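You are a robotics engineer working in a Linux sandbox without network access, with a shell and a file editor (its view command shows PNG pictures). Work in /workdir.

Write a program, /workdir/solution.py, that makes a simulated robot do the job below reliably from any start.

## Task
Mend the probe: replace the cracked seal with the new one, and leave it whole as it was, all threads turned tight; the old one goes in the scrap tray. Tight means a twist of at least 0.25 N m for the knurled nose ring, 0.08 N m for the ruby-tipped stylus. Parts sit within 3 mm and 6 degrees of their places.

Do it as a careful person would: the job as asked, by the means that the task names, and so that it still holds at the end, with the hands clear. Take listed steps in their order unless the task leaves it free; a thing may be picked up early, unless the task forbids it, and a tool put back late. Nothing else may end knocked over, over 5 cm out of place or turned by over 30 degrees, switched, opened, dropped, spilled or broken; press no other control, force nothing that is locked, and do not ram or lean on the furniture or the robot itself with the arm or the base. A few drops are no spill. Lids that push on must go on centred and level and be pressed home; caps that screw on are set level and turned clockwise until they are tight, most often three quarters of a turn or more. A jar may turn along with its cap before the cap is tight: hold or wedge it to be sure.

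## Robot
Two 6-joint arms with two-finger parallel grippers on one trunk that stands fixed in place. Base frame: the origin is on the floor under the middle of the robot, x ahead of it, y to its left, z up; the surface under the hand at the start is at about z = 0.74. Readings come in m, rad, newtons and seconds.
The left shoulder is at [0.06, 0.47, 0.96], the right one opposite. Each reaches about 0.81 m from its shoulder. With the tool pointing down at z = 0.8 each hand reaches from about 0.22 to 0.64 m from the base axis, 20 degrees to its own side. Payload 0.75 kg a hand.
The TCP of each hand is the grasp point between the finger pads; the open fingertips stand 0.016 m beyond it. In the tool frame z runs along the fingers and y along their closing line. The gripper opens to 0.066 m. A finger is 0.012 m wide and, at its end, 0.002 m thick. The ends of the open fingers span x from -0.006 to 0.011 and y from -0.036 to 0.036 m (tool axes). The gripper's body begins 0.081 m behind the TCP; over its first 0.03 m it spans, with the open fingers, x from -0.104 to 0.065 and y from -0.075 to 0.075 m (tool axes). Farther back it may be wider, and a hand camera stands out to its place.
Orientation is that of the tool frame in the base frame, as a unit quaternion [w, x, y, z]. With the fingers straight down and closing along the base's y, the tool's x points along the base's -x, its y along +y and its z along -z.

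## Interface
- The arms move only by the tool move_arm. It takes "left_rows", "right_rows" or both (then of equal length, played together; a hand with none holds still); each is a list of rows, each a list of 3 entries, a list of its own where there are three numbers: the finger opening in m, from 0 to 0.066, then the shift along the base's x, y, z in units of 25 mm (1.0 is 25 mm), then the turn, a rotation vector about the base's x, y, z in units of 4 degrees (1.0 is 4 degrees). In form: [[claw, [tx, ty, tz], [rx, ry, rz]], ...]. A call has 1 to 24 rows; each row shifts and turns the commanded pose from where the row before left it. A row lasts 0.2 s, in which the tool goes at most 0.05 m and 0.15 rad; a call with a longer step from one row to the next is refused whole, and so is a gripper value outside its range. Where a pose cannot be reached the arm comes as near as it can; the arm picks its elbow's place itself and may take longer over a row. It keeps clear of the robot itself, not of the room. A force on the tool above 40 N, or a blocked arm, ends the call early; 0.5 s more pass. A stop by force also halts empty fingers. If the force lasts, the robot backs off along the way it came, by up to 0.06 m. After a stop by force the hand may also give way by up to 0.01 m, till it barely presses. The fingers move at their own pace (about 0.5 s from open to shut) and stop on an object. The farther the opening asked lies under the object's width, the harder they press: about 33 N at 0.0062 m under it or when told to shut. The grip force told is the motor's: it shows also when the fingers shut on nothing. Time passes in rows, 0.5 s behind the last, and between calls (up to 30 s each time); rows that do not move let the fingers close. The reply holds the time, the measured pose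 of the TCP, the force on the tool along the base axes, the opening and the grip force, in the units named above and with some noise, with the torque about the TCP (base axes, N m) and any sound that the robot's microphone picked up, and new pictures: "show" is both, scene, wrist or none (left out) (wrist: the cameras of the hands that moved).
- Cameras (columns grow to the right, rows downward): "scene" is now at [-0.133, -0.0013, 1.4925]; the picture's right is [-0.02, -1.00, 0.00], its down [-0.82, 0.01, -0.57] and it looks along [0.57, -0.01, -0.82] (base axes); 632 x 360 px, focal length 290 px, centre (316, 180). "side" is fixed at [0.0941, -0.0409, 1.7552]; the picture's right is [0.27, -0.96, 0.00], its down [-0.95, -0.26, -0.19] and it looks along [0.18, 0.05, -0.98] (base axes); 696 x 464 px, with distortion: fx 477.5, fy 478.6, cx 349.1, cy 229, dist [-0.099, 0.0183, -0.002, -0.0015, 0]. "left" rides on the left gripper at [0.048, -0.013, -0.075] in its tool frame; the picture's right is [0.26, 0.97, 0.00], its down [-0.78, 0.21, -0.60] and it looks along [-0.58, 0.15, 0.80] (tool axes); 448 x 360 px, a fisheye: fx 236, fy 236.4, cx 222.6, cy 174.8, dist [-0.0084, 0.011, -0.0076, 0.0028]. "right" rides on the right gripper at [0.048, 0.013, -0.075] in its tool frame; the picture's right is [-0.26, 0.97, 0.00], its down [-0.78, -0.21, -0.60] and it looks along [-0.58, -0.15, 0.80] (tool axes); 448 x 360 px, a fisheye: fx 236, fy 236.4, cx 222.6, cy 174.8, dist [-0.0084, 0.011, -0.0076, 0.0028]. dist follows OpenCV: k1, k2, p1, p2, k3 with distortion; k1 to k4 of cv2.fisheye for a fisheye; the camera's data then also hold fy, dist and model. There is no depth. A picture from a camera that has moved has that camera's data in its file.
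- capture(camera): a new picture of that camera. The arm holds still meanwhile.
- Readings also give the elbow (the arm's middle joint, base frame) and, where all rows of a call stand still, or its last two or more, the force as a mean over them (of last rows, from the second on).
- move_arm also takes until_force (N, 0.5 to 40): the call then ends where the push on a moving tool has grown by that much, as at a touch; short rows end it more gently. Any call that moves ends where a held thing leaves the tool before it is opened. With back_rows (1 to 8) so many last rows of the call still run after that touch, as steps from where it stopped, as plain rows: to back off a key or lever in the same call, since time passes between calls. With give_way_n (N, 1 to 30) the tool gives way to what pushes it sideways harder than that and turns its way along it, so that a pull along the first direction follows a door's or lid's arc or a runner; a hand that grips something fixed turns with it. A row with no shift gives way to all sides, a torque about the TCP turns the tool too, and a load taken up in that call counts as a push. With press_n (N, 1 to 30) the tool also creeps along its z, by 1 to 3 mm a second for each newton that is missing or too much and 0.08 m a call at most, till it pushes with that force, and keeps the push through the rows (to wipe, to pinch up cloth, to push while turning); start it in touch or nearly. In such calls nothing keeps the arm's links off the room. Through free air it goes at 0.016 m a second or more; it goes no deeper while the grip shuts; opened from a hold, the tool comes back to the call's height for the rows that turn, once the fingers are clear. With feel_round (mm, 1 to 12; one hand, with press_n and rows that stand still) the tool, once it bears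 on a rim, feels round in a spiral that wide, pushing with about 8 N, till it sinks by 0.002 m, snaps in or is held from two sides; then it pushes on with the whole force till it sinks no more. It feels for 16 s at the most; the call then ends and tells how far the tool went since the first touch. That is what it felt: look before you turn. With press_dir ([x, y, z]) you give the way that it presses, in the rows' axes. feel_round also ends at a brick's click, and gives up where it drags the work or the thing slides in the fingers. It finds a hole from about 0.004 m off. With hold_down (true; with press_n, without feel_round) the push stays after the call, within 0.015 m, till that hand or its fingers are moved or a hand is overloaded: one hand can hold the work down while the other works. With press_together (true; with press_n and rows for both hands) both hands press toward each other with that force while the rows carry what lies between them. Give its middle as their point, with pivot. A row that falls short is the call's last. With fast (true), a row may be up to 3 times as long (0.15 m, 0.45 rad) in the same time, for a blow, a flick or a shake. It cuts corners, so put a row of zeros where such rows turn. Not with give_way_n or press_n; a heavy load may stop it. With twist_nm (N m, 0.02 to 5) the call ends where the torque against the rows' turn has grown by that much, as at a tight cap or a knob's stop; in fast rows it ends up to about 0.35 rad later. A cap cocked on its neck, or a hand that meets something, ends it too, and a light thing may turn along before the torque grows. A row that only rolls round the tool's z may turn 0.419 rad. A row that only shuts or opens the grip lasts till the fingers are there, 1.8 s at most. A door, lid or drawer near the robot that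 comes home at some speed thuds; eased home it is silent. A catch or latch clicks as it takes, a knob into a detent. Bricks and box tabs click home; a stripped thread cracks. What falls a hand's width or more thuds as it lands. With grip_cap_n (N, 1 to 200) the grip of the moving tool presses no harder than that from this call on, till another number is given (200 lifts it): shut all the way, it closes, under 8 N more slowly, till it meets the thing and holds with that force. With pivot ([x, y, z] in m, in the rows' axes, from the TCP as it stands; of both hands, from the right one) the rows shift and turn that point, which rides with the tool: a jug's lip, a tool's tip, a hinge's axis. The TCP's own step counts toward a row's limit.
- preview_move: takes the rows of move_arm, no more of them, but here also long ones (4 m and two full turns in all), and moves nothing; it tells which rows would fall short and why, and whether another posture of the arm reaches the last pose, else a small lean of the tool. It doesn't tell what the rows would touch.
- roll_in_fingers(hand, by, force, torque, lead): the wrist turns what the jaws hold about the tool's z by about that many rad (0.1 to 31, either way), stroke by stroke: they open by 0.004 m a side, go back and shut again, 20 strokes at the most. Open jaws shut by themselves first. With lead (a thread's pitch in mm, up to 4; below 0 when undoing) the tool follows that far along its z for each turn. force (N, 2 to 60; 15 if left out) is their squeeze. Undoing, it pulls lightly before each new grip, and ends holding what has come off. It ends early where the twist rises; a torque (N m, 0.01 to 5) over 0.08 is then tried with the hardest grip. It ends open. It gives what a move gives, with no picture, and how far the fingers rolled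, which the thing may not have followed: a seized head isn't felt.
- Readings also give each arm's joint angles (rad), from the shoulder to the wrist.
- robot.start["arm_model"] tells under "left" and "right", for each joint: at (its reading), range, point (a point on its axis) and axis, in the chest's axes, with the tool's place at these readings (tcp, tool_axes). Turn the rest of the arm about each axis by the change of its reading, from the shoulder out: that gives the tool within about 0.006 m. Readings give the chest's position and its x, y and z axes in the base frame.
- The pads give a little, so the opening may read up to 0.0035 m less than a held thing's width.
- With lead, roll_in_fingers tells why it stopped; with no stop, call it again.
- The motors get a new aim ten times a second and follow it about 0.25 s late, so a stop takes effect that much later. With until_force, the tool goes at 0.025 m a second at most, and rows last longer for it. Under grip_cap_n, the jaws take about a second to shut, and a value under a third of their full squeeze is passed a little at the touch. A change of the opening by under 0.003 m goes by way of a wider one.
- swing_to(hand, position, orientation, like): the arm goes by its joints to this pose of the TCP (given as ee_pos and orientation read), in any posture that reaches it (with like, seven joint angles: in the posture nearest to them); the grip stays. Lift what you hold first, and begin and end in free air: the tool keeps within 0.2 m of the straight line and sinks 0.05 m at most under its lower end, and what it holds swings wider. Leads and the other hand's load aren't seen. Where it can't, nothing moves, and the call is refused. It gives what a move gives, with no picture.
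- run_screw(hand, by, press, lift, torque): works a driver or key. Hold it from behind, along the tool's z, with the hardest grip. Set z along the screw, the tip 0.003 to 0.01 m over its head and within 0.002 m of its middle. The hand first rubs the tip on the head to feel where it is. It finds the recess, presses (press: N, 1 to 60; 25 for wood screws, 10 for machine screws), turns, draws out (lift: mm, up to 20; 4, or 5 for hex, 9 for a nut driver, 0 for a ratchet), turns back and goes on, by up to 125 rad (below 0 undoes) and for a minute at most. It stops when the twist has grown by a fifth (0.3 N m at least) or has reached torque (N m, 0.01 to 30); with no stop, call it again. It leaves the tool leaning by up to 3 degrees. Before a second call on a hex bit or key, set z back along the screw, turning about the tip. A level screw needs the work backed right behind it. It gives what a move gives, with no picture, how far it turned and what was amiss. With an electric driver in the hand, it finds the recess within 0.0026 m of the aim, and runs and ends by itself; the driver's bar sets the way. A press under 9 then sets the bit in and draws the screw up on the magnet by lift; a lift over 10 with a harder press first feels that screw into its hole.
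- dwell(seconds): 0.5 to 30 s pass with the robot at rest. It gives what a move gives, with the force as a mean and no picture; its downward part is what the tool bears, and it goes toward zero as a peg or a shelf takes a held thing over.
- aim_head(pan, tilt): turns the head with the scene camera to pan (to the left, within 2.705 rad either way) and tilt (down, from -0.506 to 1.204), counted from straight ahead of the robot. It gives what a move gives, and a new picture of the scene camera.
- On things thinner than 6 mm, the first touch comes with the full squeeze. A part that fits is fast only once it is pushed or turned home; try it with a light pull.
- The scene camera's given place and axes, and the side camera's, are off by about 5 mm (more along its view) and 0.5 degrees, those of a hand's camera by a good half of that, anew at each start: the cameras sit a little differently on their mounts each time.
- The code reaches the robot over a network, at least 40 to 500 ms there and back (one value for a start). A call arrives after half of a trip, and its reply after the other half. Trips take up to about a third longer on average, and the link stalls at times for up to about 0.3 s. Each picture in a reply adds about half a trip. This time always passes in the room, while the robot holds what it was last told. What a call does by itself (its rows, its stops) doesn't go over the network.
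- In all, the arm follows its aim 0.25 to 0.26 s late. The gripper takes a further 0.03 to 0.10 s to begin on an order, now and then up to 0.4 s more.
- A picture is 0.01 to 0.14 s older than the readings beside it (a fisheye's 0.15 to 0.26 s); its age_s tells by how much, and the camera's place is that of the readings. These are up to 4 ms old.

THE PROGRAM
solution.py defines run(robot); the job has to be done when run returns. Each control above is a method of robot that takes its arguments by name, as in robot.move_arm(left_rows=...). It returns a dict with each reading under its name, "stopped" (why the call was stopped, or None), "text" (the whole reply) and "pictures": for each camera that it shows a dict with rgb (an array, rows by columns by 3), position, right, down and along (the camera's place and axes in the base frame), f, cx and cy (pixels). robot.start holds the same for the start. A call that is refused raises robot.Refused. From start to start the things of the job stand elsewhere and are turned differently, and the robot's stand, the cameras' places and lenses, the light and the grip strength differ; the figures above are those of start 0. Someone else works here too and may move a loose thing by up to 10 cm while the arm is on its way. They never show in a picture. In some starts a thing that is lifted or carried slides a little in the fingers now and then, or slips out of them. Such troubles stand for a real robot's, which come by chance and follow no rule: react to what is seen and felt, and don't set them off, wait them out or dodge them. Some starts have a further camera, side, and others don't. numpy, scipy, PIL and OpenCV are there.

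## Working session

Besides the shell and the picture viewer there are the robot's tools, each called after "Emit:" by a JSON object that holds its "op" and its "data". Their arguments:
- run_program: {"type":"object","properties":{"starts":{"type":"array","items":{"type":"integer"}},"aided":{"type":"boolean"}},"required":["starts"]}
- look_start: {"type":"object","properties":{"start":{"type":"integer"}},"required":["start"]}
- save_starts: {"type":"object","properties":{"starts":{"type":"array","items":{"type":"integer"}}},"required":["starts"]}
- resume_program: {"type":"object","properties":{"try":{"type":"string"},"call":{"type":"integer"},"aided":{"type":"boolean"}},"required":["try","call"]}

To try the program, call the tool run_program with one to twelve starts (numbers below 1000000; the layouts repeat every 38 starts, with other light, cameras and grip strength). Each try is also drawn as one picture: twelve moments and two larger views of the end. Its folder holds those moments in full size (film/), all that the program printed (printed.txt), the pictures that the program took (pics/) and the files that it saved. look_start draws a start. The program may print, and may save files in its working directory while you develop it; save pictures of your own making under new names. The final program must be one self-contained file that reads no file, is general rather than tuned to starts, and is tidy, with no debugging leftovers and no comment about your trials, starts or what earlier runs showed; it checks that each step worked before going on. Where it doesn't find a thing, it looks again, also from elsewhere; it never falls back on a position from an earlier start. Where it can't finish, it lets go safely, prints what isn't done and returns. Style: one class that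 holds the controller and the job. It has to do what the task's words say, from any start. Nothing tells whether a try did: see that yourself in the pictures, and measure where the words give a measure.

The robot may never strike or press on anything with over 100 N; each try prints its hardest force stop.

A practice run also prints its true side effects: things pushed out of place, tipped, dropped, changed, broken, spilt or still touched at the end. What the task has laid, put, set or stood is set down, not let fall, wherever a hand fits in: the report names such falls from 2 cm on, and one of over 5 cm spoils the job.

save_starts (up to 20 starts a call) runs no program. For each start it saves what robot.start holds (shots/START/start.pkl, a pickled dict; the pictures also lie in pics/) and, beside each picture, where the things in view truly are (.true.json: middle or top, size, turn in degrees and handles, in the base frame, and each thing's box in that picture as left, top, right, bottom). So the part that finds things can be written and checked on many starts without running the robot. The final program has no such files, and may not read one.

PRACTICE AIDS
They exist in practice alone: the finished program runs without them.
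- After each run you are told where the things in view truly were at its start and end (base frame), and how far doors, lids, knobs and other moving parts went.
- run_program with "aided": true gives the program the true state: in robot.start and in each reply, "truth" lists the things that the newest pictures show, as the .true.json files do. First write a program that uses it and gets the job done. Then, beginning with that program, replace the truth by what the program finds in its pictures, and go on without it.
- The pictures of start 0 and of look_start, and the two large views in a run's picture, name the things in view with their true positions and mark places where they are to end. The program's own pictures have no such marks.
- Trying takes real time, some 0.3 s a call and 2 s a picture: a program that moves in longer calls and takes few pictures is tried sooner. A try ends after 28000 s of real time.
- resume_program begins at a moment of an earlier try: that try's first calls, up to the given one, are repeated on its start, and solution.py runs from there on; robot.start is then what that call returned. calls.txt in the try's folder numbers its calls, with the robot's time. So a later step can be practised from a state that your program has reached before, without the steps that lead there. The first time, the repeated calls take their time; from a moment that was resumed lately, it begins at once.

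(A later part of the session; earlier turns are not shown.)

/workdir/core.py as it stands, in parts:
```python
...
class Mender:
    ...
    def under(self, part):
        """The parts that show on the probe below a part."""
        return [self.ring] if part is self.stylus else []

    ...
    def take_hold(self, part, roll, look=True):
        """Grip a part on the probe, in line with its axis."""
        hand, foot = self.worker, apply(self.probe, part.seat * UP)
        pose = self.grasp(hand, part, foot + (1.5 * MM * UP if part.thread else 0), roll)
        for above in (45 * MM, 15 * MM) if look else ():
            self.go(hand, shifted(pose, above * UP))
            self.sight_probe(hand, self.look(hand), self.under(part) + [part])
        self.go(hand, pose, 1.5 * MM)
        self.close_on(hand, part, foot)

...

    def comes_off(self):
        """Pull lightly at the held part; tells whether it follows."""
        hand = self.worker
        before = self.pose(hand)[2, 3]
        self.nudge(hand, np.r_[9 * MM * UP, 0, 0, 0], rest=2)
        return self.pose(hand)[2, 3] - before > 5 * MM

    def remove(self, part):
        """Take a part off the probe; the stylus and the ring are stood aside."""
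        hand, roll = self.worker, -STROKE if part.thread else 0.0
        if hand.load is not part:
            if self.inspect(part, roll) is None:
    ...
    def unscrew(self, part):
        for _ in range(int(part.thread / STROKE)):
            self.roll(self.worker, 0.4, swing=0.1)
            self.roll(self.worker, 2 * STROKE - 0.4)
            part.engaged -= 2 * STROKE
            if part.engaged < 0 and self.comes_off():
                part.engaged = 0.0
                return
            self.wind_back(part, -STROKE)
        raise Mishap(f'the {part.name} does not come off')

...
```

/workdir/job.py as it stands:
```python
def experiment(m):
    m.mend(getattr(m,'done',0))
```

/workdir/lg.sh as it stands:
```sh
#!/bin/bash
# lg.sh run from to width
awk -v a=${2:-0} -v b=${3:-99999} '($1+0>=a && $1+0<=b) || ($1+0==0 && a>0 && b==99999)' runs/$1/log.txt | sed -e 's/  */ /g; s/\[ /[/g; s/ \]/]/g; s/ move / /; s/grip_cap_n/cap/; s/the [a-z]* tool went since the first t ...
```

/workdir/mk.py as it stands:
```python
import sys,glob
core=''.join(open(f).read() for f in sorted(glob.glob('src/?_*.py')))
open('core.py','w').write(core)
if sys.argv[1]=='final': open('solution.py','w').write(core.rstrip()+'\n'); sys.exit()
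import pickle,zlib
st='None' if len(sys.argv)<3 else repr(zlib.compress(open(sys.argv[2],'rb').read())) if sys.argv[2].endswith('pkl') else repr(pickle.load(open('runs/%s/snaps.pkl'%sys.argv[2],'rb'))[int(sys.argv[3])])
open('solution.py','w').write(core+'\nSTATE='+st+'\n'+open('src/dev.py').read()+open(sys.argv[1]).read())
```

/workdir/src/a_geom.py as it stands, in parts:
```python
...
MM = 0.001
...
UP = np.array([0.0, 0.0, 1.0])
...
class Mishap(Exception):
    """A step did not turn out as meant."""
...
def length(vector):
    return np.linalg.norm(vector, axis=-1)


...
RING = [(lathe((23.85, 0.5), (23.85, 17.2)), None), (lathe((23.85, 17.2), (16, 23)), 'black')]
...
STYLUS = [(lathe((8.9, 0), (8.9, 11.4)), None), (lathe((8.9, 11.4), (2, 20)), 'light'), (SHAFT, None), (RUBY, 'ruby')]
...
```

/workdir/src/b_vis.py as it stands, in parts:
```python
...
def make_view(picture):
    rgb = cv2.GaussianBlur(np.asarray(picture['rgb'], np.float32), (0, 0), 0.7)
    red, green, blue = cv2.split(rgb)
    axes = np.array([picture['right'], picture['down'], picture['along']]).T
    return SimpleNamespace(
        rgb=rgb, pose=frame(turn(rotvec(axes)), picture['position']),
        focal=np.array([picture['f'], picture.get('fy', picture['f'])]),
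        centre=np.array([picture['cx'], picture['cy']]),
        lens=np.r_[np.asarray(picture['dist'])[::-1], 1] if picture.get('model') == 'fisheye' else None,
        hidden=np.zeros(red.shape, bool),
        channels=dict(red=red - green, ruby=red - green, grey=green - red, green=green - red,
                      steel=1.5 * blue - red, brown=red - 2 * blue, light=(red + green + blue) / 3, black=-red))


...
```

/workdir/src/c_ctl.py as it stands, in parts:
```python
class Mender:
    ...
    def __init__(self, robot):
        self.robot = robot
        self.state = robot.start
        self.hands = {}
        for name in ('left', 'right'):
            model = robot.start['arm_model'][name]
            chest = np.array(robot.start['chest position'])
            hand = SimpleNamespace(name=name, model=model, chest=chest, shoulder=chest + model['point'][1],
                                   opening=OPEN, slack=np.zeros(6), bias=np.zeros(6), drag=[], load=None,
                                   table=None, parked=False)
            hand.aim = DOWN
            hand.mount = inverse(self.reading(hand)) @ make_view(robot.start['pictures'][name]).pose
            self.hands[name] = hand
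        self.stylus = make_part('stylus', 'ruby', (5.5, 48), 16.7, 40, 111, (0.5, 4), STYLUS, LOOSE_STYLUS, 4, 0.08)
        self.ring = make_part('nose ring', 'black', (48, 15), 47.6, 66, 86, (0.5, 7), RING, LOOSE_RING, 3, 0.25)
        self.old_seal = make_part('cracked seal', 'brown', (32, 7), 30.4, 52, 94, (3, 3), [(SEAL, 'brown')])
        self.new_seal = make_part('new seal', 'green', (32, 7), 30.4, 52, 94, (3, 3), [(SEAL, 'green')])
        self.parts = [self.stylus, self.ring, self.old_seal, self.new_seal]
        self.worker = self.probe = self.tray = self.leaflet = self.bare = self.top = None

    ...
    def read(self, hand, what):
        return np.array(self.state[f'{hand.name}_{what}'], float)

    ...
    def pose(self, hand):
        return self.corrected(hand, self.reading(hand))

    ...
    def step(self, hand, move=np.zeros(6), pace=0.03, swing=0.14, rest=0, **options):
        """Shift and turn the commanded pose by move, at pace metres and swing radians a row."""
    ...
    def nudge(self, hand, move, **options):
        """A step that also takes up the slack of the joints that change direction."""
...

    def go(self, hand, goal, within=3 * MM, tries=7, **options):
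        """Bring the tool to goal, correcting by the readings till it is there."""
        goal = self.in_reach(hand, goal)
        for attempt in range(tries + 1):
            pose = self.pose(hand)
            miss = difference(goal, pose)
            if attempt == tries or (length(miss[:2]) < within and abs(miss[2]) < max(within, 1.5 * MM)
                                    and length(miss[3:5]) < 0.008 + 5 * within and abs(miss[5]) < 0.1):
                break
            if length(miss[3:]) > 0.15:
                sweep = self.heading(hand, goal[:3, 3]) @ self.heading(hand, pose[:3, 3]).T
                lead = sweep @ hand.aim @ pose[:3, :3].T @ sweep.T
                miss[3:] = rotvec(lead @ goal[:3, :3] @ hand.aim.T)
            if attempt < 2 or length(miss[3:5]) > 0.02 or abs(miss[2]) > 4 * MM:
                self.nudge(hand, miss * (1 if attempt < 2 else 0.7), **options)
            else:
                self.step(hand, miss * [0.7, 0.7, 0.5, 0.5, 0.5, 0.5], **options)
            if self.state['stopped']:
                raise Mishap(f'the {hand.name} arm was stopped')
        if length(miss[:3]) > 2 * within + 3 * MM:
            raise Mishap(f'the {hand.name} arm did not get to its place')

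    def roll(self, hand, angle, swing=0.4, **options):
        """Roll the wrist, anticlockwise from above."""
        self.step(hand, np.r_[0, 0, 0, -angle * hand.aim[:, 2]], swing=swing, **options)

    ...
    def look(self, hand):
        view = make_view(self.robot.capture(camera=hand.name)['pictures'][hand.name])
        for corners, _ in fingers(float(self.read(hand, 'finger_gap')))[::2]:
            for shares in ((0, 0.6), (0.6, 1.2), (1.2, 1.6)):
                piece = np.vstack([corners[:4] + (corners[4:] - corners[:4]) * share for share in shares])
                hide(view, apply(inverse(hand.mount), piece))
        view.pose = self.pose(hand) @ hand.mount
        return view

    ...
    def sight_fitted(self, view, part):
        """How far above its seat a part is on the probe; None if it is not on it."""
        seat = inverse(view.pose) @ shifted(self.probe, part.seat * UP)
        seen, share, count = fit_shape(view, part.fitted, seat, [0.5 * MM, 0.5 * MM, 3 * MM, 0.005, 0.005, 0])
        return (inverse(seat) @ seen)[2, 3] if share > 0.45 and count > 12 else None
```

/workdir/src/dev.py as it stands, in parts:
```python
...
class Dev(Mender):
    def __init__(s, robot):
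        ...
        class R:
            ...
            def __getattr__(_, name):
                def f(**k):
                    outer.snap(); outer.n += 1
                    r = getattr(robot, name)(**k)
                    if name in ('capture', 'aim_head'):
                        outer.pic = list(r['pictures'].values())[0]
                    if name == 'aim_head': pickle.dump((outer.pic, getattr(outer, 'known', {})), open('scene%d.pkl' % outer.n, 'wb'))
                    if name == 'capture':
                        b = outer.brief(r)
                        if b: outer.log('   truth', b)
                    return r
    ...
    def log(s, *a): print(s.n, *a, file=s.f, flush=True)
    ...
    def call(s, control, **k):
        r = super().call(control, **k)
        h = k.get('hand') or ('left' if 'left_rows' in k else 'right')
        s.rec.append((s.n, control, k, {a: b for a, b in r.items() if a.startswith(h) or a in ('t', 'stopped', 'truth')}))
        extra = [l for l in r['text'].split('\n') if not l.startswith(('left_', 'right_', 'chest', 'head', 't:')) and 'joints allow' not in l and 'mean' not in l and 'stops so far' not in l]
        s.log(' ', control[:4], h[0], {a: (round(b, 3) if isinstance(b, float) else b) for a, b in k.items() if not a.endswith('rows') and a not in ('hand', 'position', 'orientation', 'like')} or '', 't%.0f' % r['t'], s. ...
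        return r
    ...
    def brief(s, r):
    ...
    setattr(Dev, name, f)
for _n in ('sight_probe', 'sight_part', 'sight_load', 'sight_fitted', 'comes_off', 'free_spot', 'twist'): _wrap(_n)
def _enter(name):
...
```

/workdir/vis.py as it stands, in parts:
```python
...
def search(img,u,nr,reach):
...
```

```bash
cd /workdir; cat > ed.py <<'E'
import glob
def rep(a,b,n=1):
    fs=[f for f in sorted(glob.glob('src/*.py')) if a in open(f).read()]
    assert len(fs)==1,(len(fs),a[:80]); s=open(fs[0]).read(); assert n==0 or s.count(a)==n,(s.count(a),a[:80])
    open(fs[0],'w').write(s.replace(a,b))
def fun(name,new):
    import re
    for f in sorted(glob.glob('src/?_*.py')):
        s=open(f).read(); m=re.search(r'^( *)def %s\(.*?(?=\n\n+\1(def |# ---|[A-Z])|\n\n\n|\n*\Z)'%name,s,re.S|re.M)
        if m: open(f,'w').write(s[:m.start()]+new.strip('\n')+s[m.end():]); return
    assert 0,name
E
python3 - <<'E'
from ed import *
rep("brown=red - 2 * blue","brown=green - 2.5 * blue")
rep("""        view = make_view(self.robot.capture(camera=hand.name)['pictures'][hand.name])
""","""        \"\"\"A picture of the hand's camera, taken once the arm has come to rest.\"\"\"
        self.step(hand, show='wrist')
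        view = make_view(self.state['pictures'][hand.name])
""")
rep("if name in ('capture', 'aim_head'):","if r.get('pictures'):")
rep("        s.log(' ', control[:4]","        if k.get('show'): b = s.brief(r); b and s.log('   truth', b); return r\n        s.log(' ', control[:4]")
rep("(0.5, 4), STYLUS","(0.5, 4.5), STYLUS"); rep("(0.5, 7), RING","(0.5, 9), RING")
rep("foot + (1.5 * MM * UP if part.thread else 0), roll)","foot, roll)")
rep("self.under(part) + [part])","self.under(part) + [part] * bool(part.thread))")
rep("if share > 0.45 and count > 12 else None","if share > 0.35 and count > 12 else None")
fun('comes_off','''
    def comes_off(self):
        """Pull lightly at the held part; tells whether it follows."""
        hand = self.worker
        before = self.pose(hand)[2, 3]
        self.nudge(hand, np.r_[8 * MM * UP, 0, 0, 0], rest=1)
        for _ in range(3):
            if self.pose(hand)[2, 3] - before < 6 * MM and self.read(hand, 'wrist_force')[2] > -14:
                self.step(hand, np.r_[5 * MM * UP, 0, 0, 0], rest=1)
        return self.pose(hand)[2, 3] - before >= 6 * MM
''')
rep("""            self.roll(self.worker, 0.4, swing=0.1)
""","""            self.roll(self.worker, 0.4, swing=0.14)
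            if self.read(self.worker, 'ft_torque')[2] < -0.7:
                raise Mishap(f'the {part.name} does not turn')
""")
rep("within=3 * MM, tries=7,","within=3 * MM, tries=9,")
rep("""            if attempt == tries or (length(miss[:2]) < within and abs(miss[2]) < max(within, 1.5 * MM)
""","""            if attempt == tries or (length(miss[:2]) < within + attempt * 0.15 * MM and abs(miss[2]) < max(within, 1.5 * MM)
""")
E
python3 mk.py job.py
```

```text
(no output)
```

Emit:
{"op": "run_program", "data": {"starts": [0,8,22,3], "aided": true}}

```text
start 0: the program ran to its end; ended at 529 s after 381 calls; force stops 0; side effects: none; picture: runs/024_start0/film.png
truly, at the start (base frame, m): new seal middle [0.358, 0.166, 0.745], turned -85.0 degrees; knurled nose ring middle [0.41, 0.05, 0.837], turned -90.0 degrees; ruby-tipped stylus middle [0.41, 0.05, 0.876], turned -90.0 degrees; scrap top [0.261, -0.204, 0.744], turned -116.0 degrees; scrap tray middle [0.261, -0.204, 0.754], turned -116.0 degrees; leaflet middle [0.623, -0.042, 0.873], turned -96.0 degrees
truly, at the end (base frame, m): new seal middle [0.41, 0.05, 0.839], turned -93.0 degrees; knurled nose ring middle [0.41, 0.05, 0.837], turned 50.0 degrees; ruby-tipped stylus middle [0.41, 0.05, 0.876], turned 0.0 degrees; cracked seal middle [0.26, -0.203, 0.749], turned -72.0 degrees; scrap top [0.261, -0.204, 0.744], turned -116.0 degrees; bearing block middle [0.28, -0.78, 0.753], turned -82.0 degrees; scrap tray middle [0.261, -0.204, 0.754], turned -116.0 degrees
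184 the new seal is not where it was
238 the nose ring does not go on
The probe is mended.

start 8: the program ran to its end; ended at 468 s after 256 calls; force stops 0; side effects: none; picture: runs/024_start8/film.png
truly, at the start (base frame, m): new seal middle [0.296, 0.02, 0.745], turned -169.0 degrees; knurled nose ring middle [0.41, -0.05, 0.837], turned -90.0 degrees; ruby-tipped stylus middle [0.41, -0.05, 0.876], turned -90.0 degrees; scrap top [0.328, -0.256, 0.744], turned -70.0 degrees; scrap tray middle [0.328, -0.256, 0.754], turned -70.0 degrees; leaflet middle [0.625, 0.02, 0.873], turned -82.0 degrees
truly, at the end (base frame, m): new seal middle [0.41, -0.05, 0.839], turned 172.0 degrees; knurled nose ring middle [0.309, -0.133, 0.752], turned -46.0 degrees; ruby-tipped stylus middle [0.455, -0.16, 0.765], turned -145.0 degrees; cracked seal middle [0.33, -0.258, 0.749], turned -117.0 degrees; scrap top [0.328, -0.255, 0.744], turned -70.0 degrees; scrap tray middle [0.328, -0.255, 0.754], turned -70.0 degrees
205 the nose ring does not go on
214 the nose ring does not go on
222 the nose ring does not go on
233 the nose ring does not go on
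243 the nose ring does not go on
Stopped: the nose ring does not go on. Not done: screw the nose ring tight; screw the stylus tight

start 22: the program ran to its end; ended at 584 s after 415 calls; force stops 0; side effects: none; picture: runs/024_start22/film.png
truly, at the start (base frame, m): new seal middle [0.26, 0.105, 0.745], turned -29.0 degrees; knurled nose ring middle [0.36, 0.0, 0.837], turned -90.0 degrees; ruby-tipped stylus middle [0.36, 0.0, 0.876], turned -90.0 degrees; scrap top [0.275, -0.133, 0.744], turned -107.0 degrees; scrap tray middle [0.275, -0.133, 0.754], turned -107.0 degrees; leaflet middle [0.611, -0.084, 0.873], turned -86.0 degrees
truly, at the end (base frame, m): new seal middle [0.36, 0.0, 0.839], turned 64.0 degrees; knurled nose ring middle [0.318, 0.128, 0.752], turned -45.0 degrees; ruby-tipped stylus middle [0.408, 0.116, 0.765], turned -131.0 degrees; cracked seal middle [0.27, -0.145, 0.749], turned -32.0 degrees; scrap top [0.269, -0.146, 0.744], turned -107.0 degrees; bearing block middle [0.23, -0.83, 0.753], turned -82.0 degrees
181 the cracked seal is not in the tray
194 the cracked seal is not where it was
208 the cracked seal is not where it was
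301 the new seal does not go on
346 the nose ring does not go on
361 the nose ring does not go on
375 the thread of the nose ring did not take
393 the nose ring does not go on
402 the nose ring does not go on
Stopped: the nose ring does not go on. Not done: screw the nose ring tight; screw the stylus tight

start 3: the program ran to its end; ended at 529 s after 330 calls; force stops 0; side effects: none; picture: runs/024_start3/film.png
truly, at the start (base frame, m): new seal middle [0.363, 0.284, 0.745], turned 21.0 degrees; knurled nose ring middle [0.41, 0.15, 0.837], turned -90.0 degrees; ruby-tipped stylus middle [0.41, 0.15, 0.876], turned -90.0 degrees; scrap top [0.305, -0.147, 0.744], turned -116.0 degrees; scrap tray middle [0.305, -0.147, 0.754], turned -116.0 degrees
truly, at the end (base frame, m): new seal middle [0.41, 0.151, 0.839], turned 11.0 degrees; knurled nose ring middle [0.41, 0.15, 0.837], turned 40.0 degrees; ruby-tipped stylus middle [0.41, 0.15, 0.876], turned 6.0 degrees; cracked seal middle [0.306, -0.146, 0.749], turned 175.0 degrees; scrap top [0.305, -0.147, 0.744], turned -116.0 degrees; bearing block middle [0.28, -0.68, 0.753], turned -82.0 degrees; flanged bush middle [0.38, -0.7, 0.755], turned -90.0 degrees; spacer box middle [0.48, -0.68, 0.755], turned -96.0 degrees
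193 the new seal does not go on
The probe is mended.
```

```bash
cd /workdir; f(){ ./lg.sh $1 $2 $3 330 | sed -e 's/T\[[^]]*\]//; s/gap //; s/q6 [-0-9.]* //; s/ t[0-9]* p/ p/; s/SIGHT_//; s/True//'; }; f 024_start8 196 214; f 024_start3 186 193
```

```text
196 truth <knu[0 -1 150] y71 t1>
196 LOAD  [-0.6 -0.2 24.8] [0.5 -0.] 0.76/88
196 PROBE  bias [4. -15.6 -0.] [1.3 3.8 -0.6] 0.98/146 0.98/146
197 r p[0.4 -0.9 143.4] tilt[0. -0.2] 47.6/33N F[1 2 1]  <knu[0 -1 131] y70 t1>
198 r p[0.5 -1.3 145.2] tilt[-0.2 -0.3] 47.6/33N F[-8 -11 -3]  <knu[0 -1 132] y70 t1>
199 truth <knu[0 -1 133] y70 t1>
199 LOAD  [-0.6 -0.2 24.8] [0.6 -0.] 0.81/88
199 PROBE  bias [3.9 -15.6 0.4] [1.3 3.7 -0.8] 0.98/157 0.99/157
200 r p[0.7 -0.1 133.3] tilt[0.1 -0.2] 47.6/33N F[1 2 2]  <knu[0 0 120] y70 t0>
201 r p[-2.2 -1.5 132.3] tilt[-0.7 -0.5] 47.6/33N F[-6 -6 -4]  <knu[-3 -1 119] y70 t1>
202 r p[-0.8 -1. 132.8] tilt[-0.4 -0.3] 47.6/34N F[-6 -7 -3]  <knu[-2 -1 120] y71 t1>
203 r p[0.5 1. 135.4] tilt[-0. 0.1] 47.6/33N F[-4 -6 -3]  <knu[0 1 122] y71 t0>
204 r {press_n: 4, feel_round: 4} p[5.8 5.1 121.2] tilt[1. 1.3] 47.4/33N F[1 1 1]  went: [0.0014, -0.0004, -0.008] | stopped in row 9 : it sank and bears again, or is held from two sides; RESET <knu[5 5 109] y77 t20>
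205 swin r p[4.5 3.2 121.5] tilt[0.5 0.5] 47.4/32N F[-8 -10 2]  <knu[4 3 109] y77 t21>
205 MISHAP the nose ring does not go on
205 >> recover
206 r p[5.2 3.6 164.4] tilt[-0.1 -0.2] 47.4/32N F[1 1 -6]  <new[0 0 99] y177 t0> <knu[4 3 152] y77 t22>
206 >> refit nose ring
206 >> set_on nose ring
207 LOAD  [-2.8 -1.3 22.4] [0.8 -0.1] 0.64/90
207 PROBE  bias [3.6 -15.9 0.4] [1.2 3.7 -0.6] 0.97/145 0.97/145
208 r p[0.8 -1. 139.2] tilt[-0.1 -0.3] 47.4/32N F[12 15 -2]  <knu[0 -1 127] y77 t22>
209 r p[2.3 0.7 150.2] tilt[-0. -0.1] 47.4/32N F[-6 -8 -3]  <knu[1 1 138] y77 t21>
210 r p[2.4 0.9 143.9] tilt[0.1 0.3] 47.4/32N F[5 6 0]  <knu[1 1 131] y77 t21>
211 truth <knu[1 0 131] y77 t21>
211 LOAD  [-2.9 -1.5 22.3] [0.8 -0.1] 0.74/95
211 PROBE  bias [3.7 -15.9 0.5] [1.1 3.6 -0.9] 0.92/158 0.92/158
212 r p[2.7 -0.2 131.] tilt[-0.2 0.] 47.4/32N F[1 2 2]  <knu[2 0 119] y77 t21>
213 r {press_n: 4, feel_round: 4} p[9.4 4.7 118.2] tilt[-0. -0.4] 47.3/32N F[2 0 8]  went: [0.0058, 0.0042, -0.0067] <new[1 0 99] y172 t0> <knu[8 4 106] y79 t27>
214 swin r p[9.1 4.4 118.2] tilt[0.4 0.1] 47.3/32N F[7 9 7]  <new[1 0 99] y173 t0> <knu[8 4 106] y79 t26>
214 MISHAP the nose ring does not go on
214 >> recover
186 l p[0.9 -1.2 140.2] tilt[-0.3 0.3] 30.7/33N F[-3 4 1]  <new[-1 0 127] y10 t1>
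187 l p[0.6 -1. 140.1] tilt[-0.4 0.5] 30.7/34N F[-4 4 2]  <new[-1 1 127] y10 t1>
188 l p[1. -1.3 140.1] tilt[-0.2 0.3] 30.7/33N F[-2 2 1]  <new[-1 0 127] y10 t1>
189 l p[1. -1.3 140.1] tilt[-0.2 0.3] 30.7/34N F[-5 5 0]  
190 l p[0.5 -0.9 140.3] tilt[-0.5 0.5] 30.7/33N F[-6 6 -1]  <new[-1 1 127] y10 t1>
191 l p[1.8 -2.2 140.5] tilt[0.1 0.1] 30.7/33N F[0 1 0]  <new[0 -1 127] y10 t1>
192 l {press_n: 4, feel_round: 4} p[4. -4. 129.1] tilt[0.1 -0.3] 30.7/33N F[0 0 0]  went: [-0.0005, 0.0006, -0.0063] | stopped in row 9 : it sank and bears again, or is held from two sides; RESET <new[2 -3 116] y10 t1>
193 swin l p[4. -4. 129.] tilt[0.2 -0.5] 30.7/33N F[7 -6 6]  
193 MISHAP the new seal does not go on
193 >> recover
```

```bash
cd /workdir; cat > l <<'E'
#!/bin/bash
./lg.sh $1 $2 $3 400 | sed -e 's/T\[[^ ]* [^ ]* \([^]]*\)\]/T\1/; s/gap //; s/ t[0-9]* p/ p/; s/SIGHT_//; s/True //; s/tilt//; s/q6 /q/; s/\/3[0-9]N//; s/\/0N//; s/stopped in row [0-9]* ://; s/  */ /g' | cut -c1-${4:-200}
E
chmod +x l; ./l 024_start22 170 183; ./l 024_start0 334 372 | grep -v "TWIST"| cut -c1-130; ./l 024_start0 255 290 | grep -E "TWIST|<knu" | sed 's/.*<knu/</' | tr '\n' ' '
```

```text
170 r p[-94. 35.5 174.4] [-2.8 1.5] q-1.67 30.7 F[0 1 -4] T0.11 <cra[-89 34 163] y126 t1>
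171 r p[-98.4 27.6 171.5] [-3. 1.8] q-1.67 30.7 F[6 16 0] T0.09 <cra[-93 26 160] y126 t1>
172 r p[-101.3 26.5 170.8] [-3.3 2.3] q1.20 30.7 F[6 16 0] T0.14 <cra[-106 27 160] y-39 t9>
173 r p[-81.3 -132.7 178.3] [-0. 0.4] q1.23 30.7 F[5 8 0] T0.05 <cra[-85 -131 167] y-50 t5>
174 r p[-83.7 -132.9 171.7] [0.2 0.] q1.23 30.7 F[0 0 2] T-0.15 <cra[-87 -131 161] y-49 t5>
175 truth <cra[-87 -131 160] y-49 t5>
175 LOAD [5.2 -0. 15.4] [-3.4 -0.] 0.88/56
175 >> put_down right
176 truth <cra[-87 -132 160] y-49 t5>
176 LOAD [5.2 -0. 15.3] [-3.4 -0.] 0.88/56
177 r p[-79.4 -135.2 32.2] [0.1 0.1] q1.20 30.7 F[1 2 2] T-0.04 <cra[-84 -133 21] y-49 t5>
178 r {press_n: 2, press_dir: [0, 0, -1]} p[-79.4 -135.5 21.5] [0.1 0.2] q1.20 30.7 F[-1 -1 5] T0.01 <cra[-84 -133 10] y-49 t5>
179 r p[-79.4 -135.2 21.8] [0.1 0.3] q1.20 46.8 F[-1 0 1] T-0.05 <cra[-86 -139 9] y-52 t0> <scr[-88 -140 14] y-107 t0>
180 r p[-82. -139.2 63.7] [-0.3 -0.2] q1.21 46.8 F[1 2 -5] T0.04 
181 PART False cracked seal [-84.3 -133.9 6.2] 0.06/31 0.12/16 0.17/60
181 MISHAP the cracked seal is not in the tray
181 >> recover
182 r p[-80.6 -136.4 166.2] [-0.5 -0.7] q1.22 46.8 F[0 0 -5] T0.08 
182 >> scrap cracked seal
182 >> pick_up cracked seal right
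182 >> find cracked seal
183 r p[-80.1 -137.2 168.3] [-0.7 -1.] q-0.06 46.8 F[0 0 -5] T-0.12 
334 l p[-0.6 0.7 129.1] [-0.3 0.2] q2.70 39.4 F[-10 12 0] T0.1 
335 l p[-0. -0.4 130.5] [-0.3 0.2] q2.70 39.4 F[-10 11 0] T0.03 
336 l p[0.3 -1.5 130.6] [-0.2 -0.1] q2.70 16.3 F[3 -2 3] T-0.01 <rub[0 0 139] y-153 t0>
336 >> tighten stylus
337 l p[1.4 -0.7 130.] [0.2 0.1] q-2.68 16.3 F[-2 4 1] T0.11 <rub[0 0 138] y-101 t0>
338 l p[1.2 -0.3 130.] [0.1 0.1] q-2.69 40.5 F[-5 5 0] T0.09 
339 l p[0.2 -0.2 129.2] [-0.2 0.2] q2.69 40.5 F[-1 2 0] T-0.08 
340 l p[0.4 -0.2 128.7] [0.1 0.1] q2.72 40.5 F[12 -14 -2] T-0.13 
341 l p[-1.7 1.3 129.8] [-0.3 0.3] q2.71 40.5 F[11 -12 -2] T0.12 
342 l p[-1.9 1. 129.8] [-0.2 0.1] q2.70 40.5 F[8 -10 -3] T0.15 
343 l p[-2.3 1.8 129.9] [-0.4 0.2] q2.70 40.5 F[3 -2 -3] T0.02 
344 l p[-1.1 1.1 131.8] [-0.1 0.1] q2.70 40.5 F[-2 3 -4] T0.03 
345 l p[-0.4 1.5 131.6] [-0. 0.2] q2.70 16.7 F[0 0 0] T-0.09 <rub[0 0 138] y-100 t0>
346 l p[-1.5 0.7 131.4] [-0.3 0.2] q-2.68 16.7 F[-3 3 0] T0.17 <rub[0 0 137] y-47 t0>
347 l p[-0.7 0.7 131.5] [-0. 0.2] q-2.69 39.8 F[4 -6 -1] T0.08 
348 l p[-0. -0.7 133.6] [0.2 -0.1] q2.69 39.8 F[4 -5 -3] T-0.06 
349 l p[-1.4 0.7 129.6] [-0.1 0.1] q2.71 39.8 F[9 -11 0] T-0.12 
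350 l p[-0.1 0.5 133.3] [-0.1 -0.] q2.71 39.8 F[-5 4 -4] T0.12 
351 l p[-0. 0.5 133.5] [-0.1 -0.] q2.71 39.8 F[-4 3 -2] T0.07 
352 l p[0.2 0.3 133.6] [0. -0.1] q2.71 39.8 F[-3 3 -2] T0.11 
353 l p[1.7 -0.7 133.6] [0.3 -0.5] q2.70 39.8 F[0 -2 -1] T0.09 
354 l p[0.7 0.6 130.4] [0.1 -0.2] q2.70 39.8 F[10 -11 0] T0.05 
355 l p[0.2 0.3 130.2] [0.1 -0.2] q2.70 16.7 F[9 -11 0] T-0.03 <rub[0 0 137] y-46 t0>
356 l p[-0.3 0.1 129.7] [-0.1 -0.1] q-2.68 16.7 F[-6 6 0] T0.14 <rub[0 0 137] y5 t0>
357 l p[-0.1 0.4 129.8] [0. -0.] q-2.69 39.8 F[-1 0 -1] T0.15 
358 l p[1.2 -0.6 131.7] [0.3 -0.3] q2.68 39.8 F[4 -5 -1] T-0.09 
359 l p[1.4 0.8 131.6] [0.2 0.1] q2.72 39.8 F[9 -9 0] T-0.11 
360 l p[-0.3 1.4 131.5] [-0.1 0.3] q2.73 16.7 F[0 0 0] T-0.1 
361 l p[-1.3 0.2 131.] [-0.1 0.] q-2.50 16.7 F[10 -12 0] T0.18 <rub[0 0 136] y64 t0>
362 l p[-2.5 2.3 131.1] [-0.3 0.7] q-2.51 39.4 F[-2 0 -2] T0.15 
363 l p[-2.4 2.6 130.2] [-0.2 0.5] q2.69 39.4 F[-3 2 -2] T-0.07 
364 l p[-1.3 1. 130.3] [0.1 0.1] q2.72 39.4 F[-7 7 -1] T-0.13 
365 l p[-0.2 0.2 131.7] [0.1 -0.] q2.72 16.7 F[-3 4 0] T-0.03 
366 l p[-0.2 0.2 131.6] [0.1 0.] q2.53 16.7 F[-9 10 0] T0.14 <rub[0 0 136] y53 t0>
367 l p[-0.1 0.2 131.6] [0.1 -0.] q2.33 16.7 F[-6 8 1] T0.11 <rub[0 0 136] y42 t0>
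368 l p[-0. 0.2 131.6] [0.1 -0.1] q2.13 16.7 F[-8 9 0] T0.14 <rub[0 0 136] y30 t0>
369 l p[0.1 0.1 131.6] [0.2 -0.1] q1.93 16.7 F[-9 10 1] T0.19 <rub[0 0 136] y19 t0>
370 l p[0.2 0.1 131.6] [0.2 -0.1] q1.87 16.7 F[-4 4 0] T0.21 <rub[0 0 136] y15 t0>
371 l p[0.2 0.1 131.6] [0.1 -0.1] q1.81 16.7 F[-4 4 0] T0.24 <rub[0 0 136] y12 t0>
372 l p[0.3 0.1 131.6] [0.1 -0.2] q1.75 16.7 F[-5 4 0] T0.23 <rub[0 0 136] y9 t0>
<[0 0 100] y-84 t0> <[0 0 99] y-33 t0> 268 TWIST 100.0  <[0 0 99] y-32 t0> <[0 0 98] y19 t0> 274 TWIST 30.0  <[0 0 98] y18 t0> <[0 0 98] y19 t0> <[0 0 98] y131 t0> 284 TWIST 15.0  <[0 0 98] y120 t0> 289 TWIST 80.0  <[0 0 98] y109 t0> 290 TWIST 80.0  
```

```bash
cd /workdir && ls && wc -l src/* && cat src/a_geom.py
```

```text
an1.pkl
an1.py
an2.py
ba.py
ba0.pkl
ba1.pkl
ba1.py
base.py
core.py
e1.py
e10.py
e11.py
e12.py
e2.py
e3.py
e4.py
e5.py
e6.py
e7.py
e8.py
e9.py
ed.py
eh.py
fing.py
fing2.py
id1.py
id2.py
id3.py
id4.py
job.py
kin.py
l
ld.py
lg.sh
mk.py
mos.py
pics
plan1.py
pr1.py
pt1.py
pt2.py
runs
sc0.py
sc1.py
sc2.py
shots
sl1.py
solution.py
src
src_old
start0
summ.py
truth.py
v
vis.py
vw.py
  141 src/a_geom.py
  242 src/b_vis.py
  342 src/c_ctl.py
  319 src/d_job.py
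   91 src/dev.py
 1135 total
"""Replace the seal of a touch probe with two soft arms, guided by the hand cameras."""
from types import SimpleNamespace

import cv2
import numpy as np
from scipy.ndimage import map_coordinates
from scipy.spatial.transform import Rotation

MM = 0.001
TABLE = 0.74
UP = np.array([0.0, 0.0, 1.0])
DOWN = np.diag([-1.0, 1.0, -1.0])
OPEN = 0.066
TIP = 16 * MM
JOINTS = [0, 1, 3, 4, 5, 6]
SLACK = np.array([4.5, 12, 6.5, 1, 2, 5]) * 1e-3
STIFFNESS = 155
SAG = 0.05
WRIST = 0.2
STRETCH = 0.6
STROKE = 2.7
CARRY = 0.17
CLEAR = 0.21
LEANS = np.arange(0, 0.7, 0.06)
GRID = np.stack(np.meshgrid(np.arange(0.1, 0.9, 0.005), np.arange(-0.6, 0.6, 0.005), TABLE, indexing='ij'), -1)[:, :, 0]


class Mishap(Exception):
    """A step did not turn out as meant."""


# ---------------------------------------------------------------- poses

def turn(vector):
    return Rotation.from_rotvec(vector).as_matrix()


def rotvec(matrix):
    return Rotation.from_matrix(matrix).as_rotvec()


def frame(rotation=np.eye(3), position=(0, 0, 0)):
    pose = np.eye(4)
    pose[:3, :3], pose[:3, 3] = rotation, position
    return pose


def inverse(pose):
    return frame(pose[:3, :3].T, -pose[:3, :3].T @ pose[:3, 3])


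def apply(pose, points):
    return np.asarray(points) @ pose[:3, :3].T + pose[:3, 3]


def shifted(pose, by):
    return frame(pose[:3, :3], pose[:3, 3] + by)


def difference(goal, pose):
    """Shift and turn, along the base's axes, that take pose to goal."""
    return np.r_[goal[:3, 3] - pose[:3, 3], rotvec(goal[:3, :3] @ pose[:3, :3].T)]


def length(vector):
    return np.linalg.norm(vector, axis=-1)


def unit(vector):
    return vector / (length(vector)[..., None] + 1e-12)


# ---------------------------------------------------------------- shapes
# A shape is a list of convex solids, from back to front as seen from above: their
# corners, and the picture channel that is higher inside their outline than outside.

def lathe(*profile, sides=48):
    angle = np.arange(sides) * 2 * np.pi / sides
    return np.vstack([np.c_[r * np.cos(angle), r * np.sin(angle), np.full(sides, z)]
                      for r, z in profile]) * MM


def block(xs, ys, zs):
    return np.array([[x, y, z] for x in xs for y in ys for z in zs]) * MM


def raised(shape, height):
    return [(corners + height * UP, channel) for corners, channel in shape]


def fingers(gap):
    shape = []
    for side in (-1, 1):
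        tip = block((-1.3, 8.5), (0, 1.9), (16,))
        root = block((-12.9, 15.2), (3.2, 16.1), (-16.9,))
        tip, root = ((part + [0, gap / 2, 0]) * [1, side, 1] for part in (tip, root))
        shape += [(np.vstack([tip, root]), 'black'), (root, None)]
    return shape


HOLDER = [(block((-67.15, -40), (-11.67, 11.67), (0, 4.5)), 'red'),
          (block((40, 67.15), (-11.67, 11.67), (0, 4.5)), 'red'),
          (np.vstack([block((-44.6, 44.6), (-40.4, 40.4), (1.2, 33.6)),
                      block((-43.4, 43.4), (-41.6, 41.6), (1.2, 33.6)),
                      block((-43.2, 43.2), (-40.2, 40.2), (0, 35))]), 'red')]
BODY = HOLDER + [(lathe((32.15, 52.5)), 'grey'), (lathe((23, 52.5), (23, 86)), None)]
RING = [(lathe((23.85, 0.5), (23.85, 17.2)), None), (lathe((23.85, 17.2), (16, 23)), 'black')]
LOOSE_RING = [(lathe((23.85, 0.5), (23.85, 17.2), (16, 23)), 'black')]
RUBY = lathe(*[(2.7 * np.cos(a), 48 + 2.7 * np.sin(a)) for a in np.linspace(-1.4, 1.4, 9)], sides=20)
SHAFT = lathe((2, 20), (2, 47), sides=12)
STYLUS = [(lathe((8.9, 0), (8.9, 11.4)), None), (lathe((8.9, 11.4), (2, 20)), 'light'), (SHAFT, None), (RUBY, 'ruby')]
LOOSE_STYLUS = [(lathe((8.9, 0), (8.9, 11.4)), None), (lathe((8.9, 11.4), (2, 20)), 'steel'), (SHAFT, None), (RUBY, 'ruby')]
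SEAL = lathe((15, 0), (16, 1), (16, 9), (15, 10))
TRAY = [(np.vstack([lathe((5, 0), (8, 28), sides=16) + corner for corner in block((-47, 47), (-37, 37), (0,))]), 'red')]


def make_part(name, colour, mark, width, opening, seat, hold, fitted, loose=None, turns=0, tight=0.0):
    """A part of the probe; lengths in mm.

    mark: width and height of its coloured patch. seat: height of its foot on the probe.
    hold: where its axis lies along the tool's x, and how far the fingertips stay above its foot.
    """
    return SimpleNamespace(name=name, colour=colour, mark=np.array(mark) * MM, width=width * MM, opening=opening * MM,
                           seat=seat * MM, hold=np.array(hold) * MM, fitted=fitted, loose=loose or fitted,
                           thread=2 * np.pi * turns, engaged=2 * np.pi * turns, tight=tight, place=None, in_hand=None)


def between(a, b, count):
    return np.linspace(a, b, count).reshape(-1, 3)


def clearance(tool, opening, points):
    """The least distance from the gripper at pose tool to any of the points."""
    half = opening / 2 / MM
    boxes = np.array([[(-6, -half - 8, 2), (11, half + 8, 16)], [(-13, -half - 16, -17), (16, half + 16, 2)],
                      [(-20, -half - 28, -81), (20, half + 28, -17)], [(-35, -75, -220), (35, 75, -81)],
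                      [(-104, -45, -220), (-35, 45, -81)], [(35, -35, -130), (65, 35, -65)]]) * MM
    local = apply(inverse(tool), points)[:, None]
    return length(local - np.clip(local, boxes[:, 0], boxes[:, 1])).min()
```

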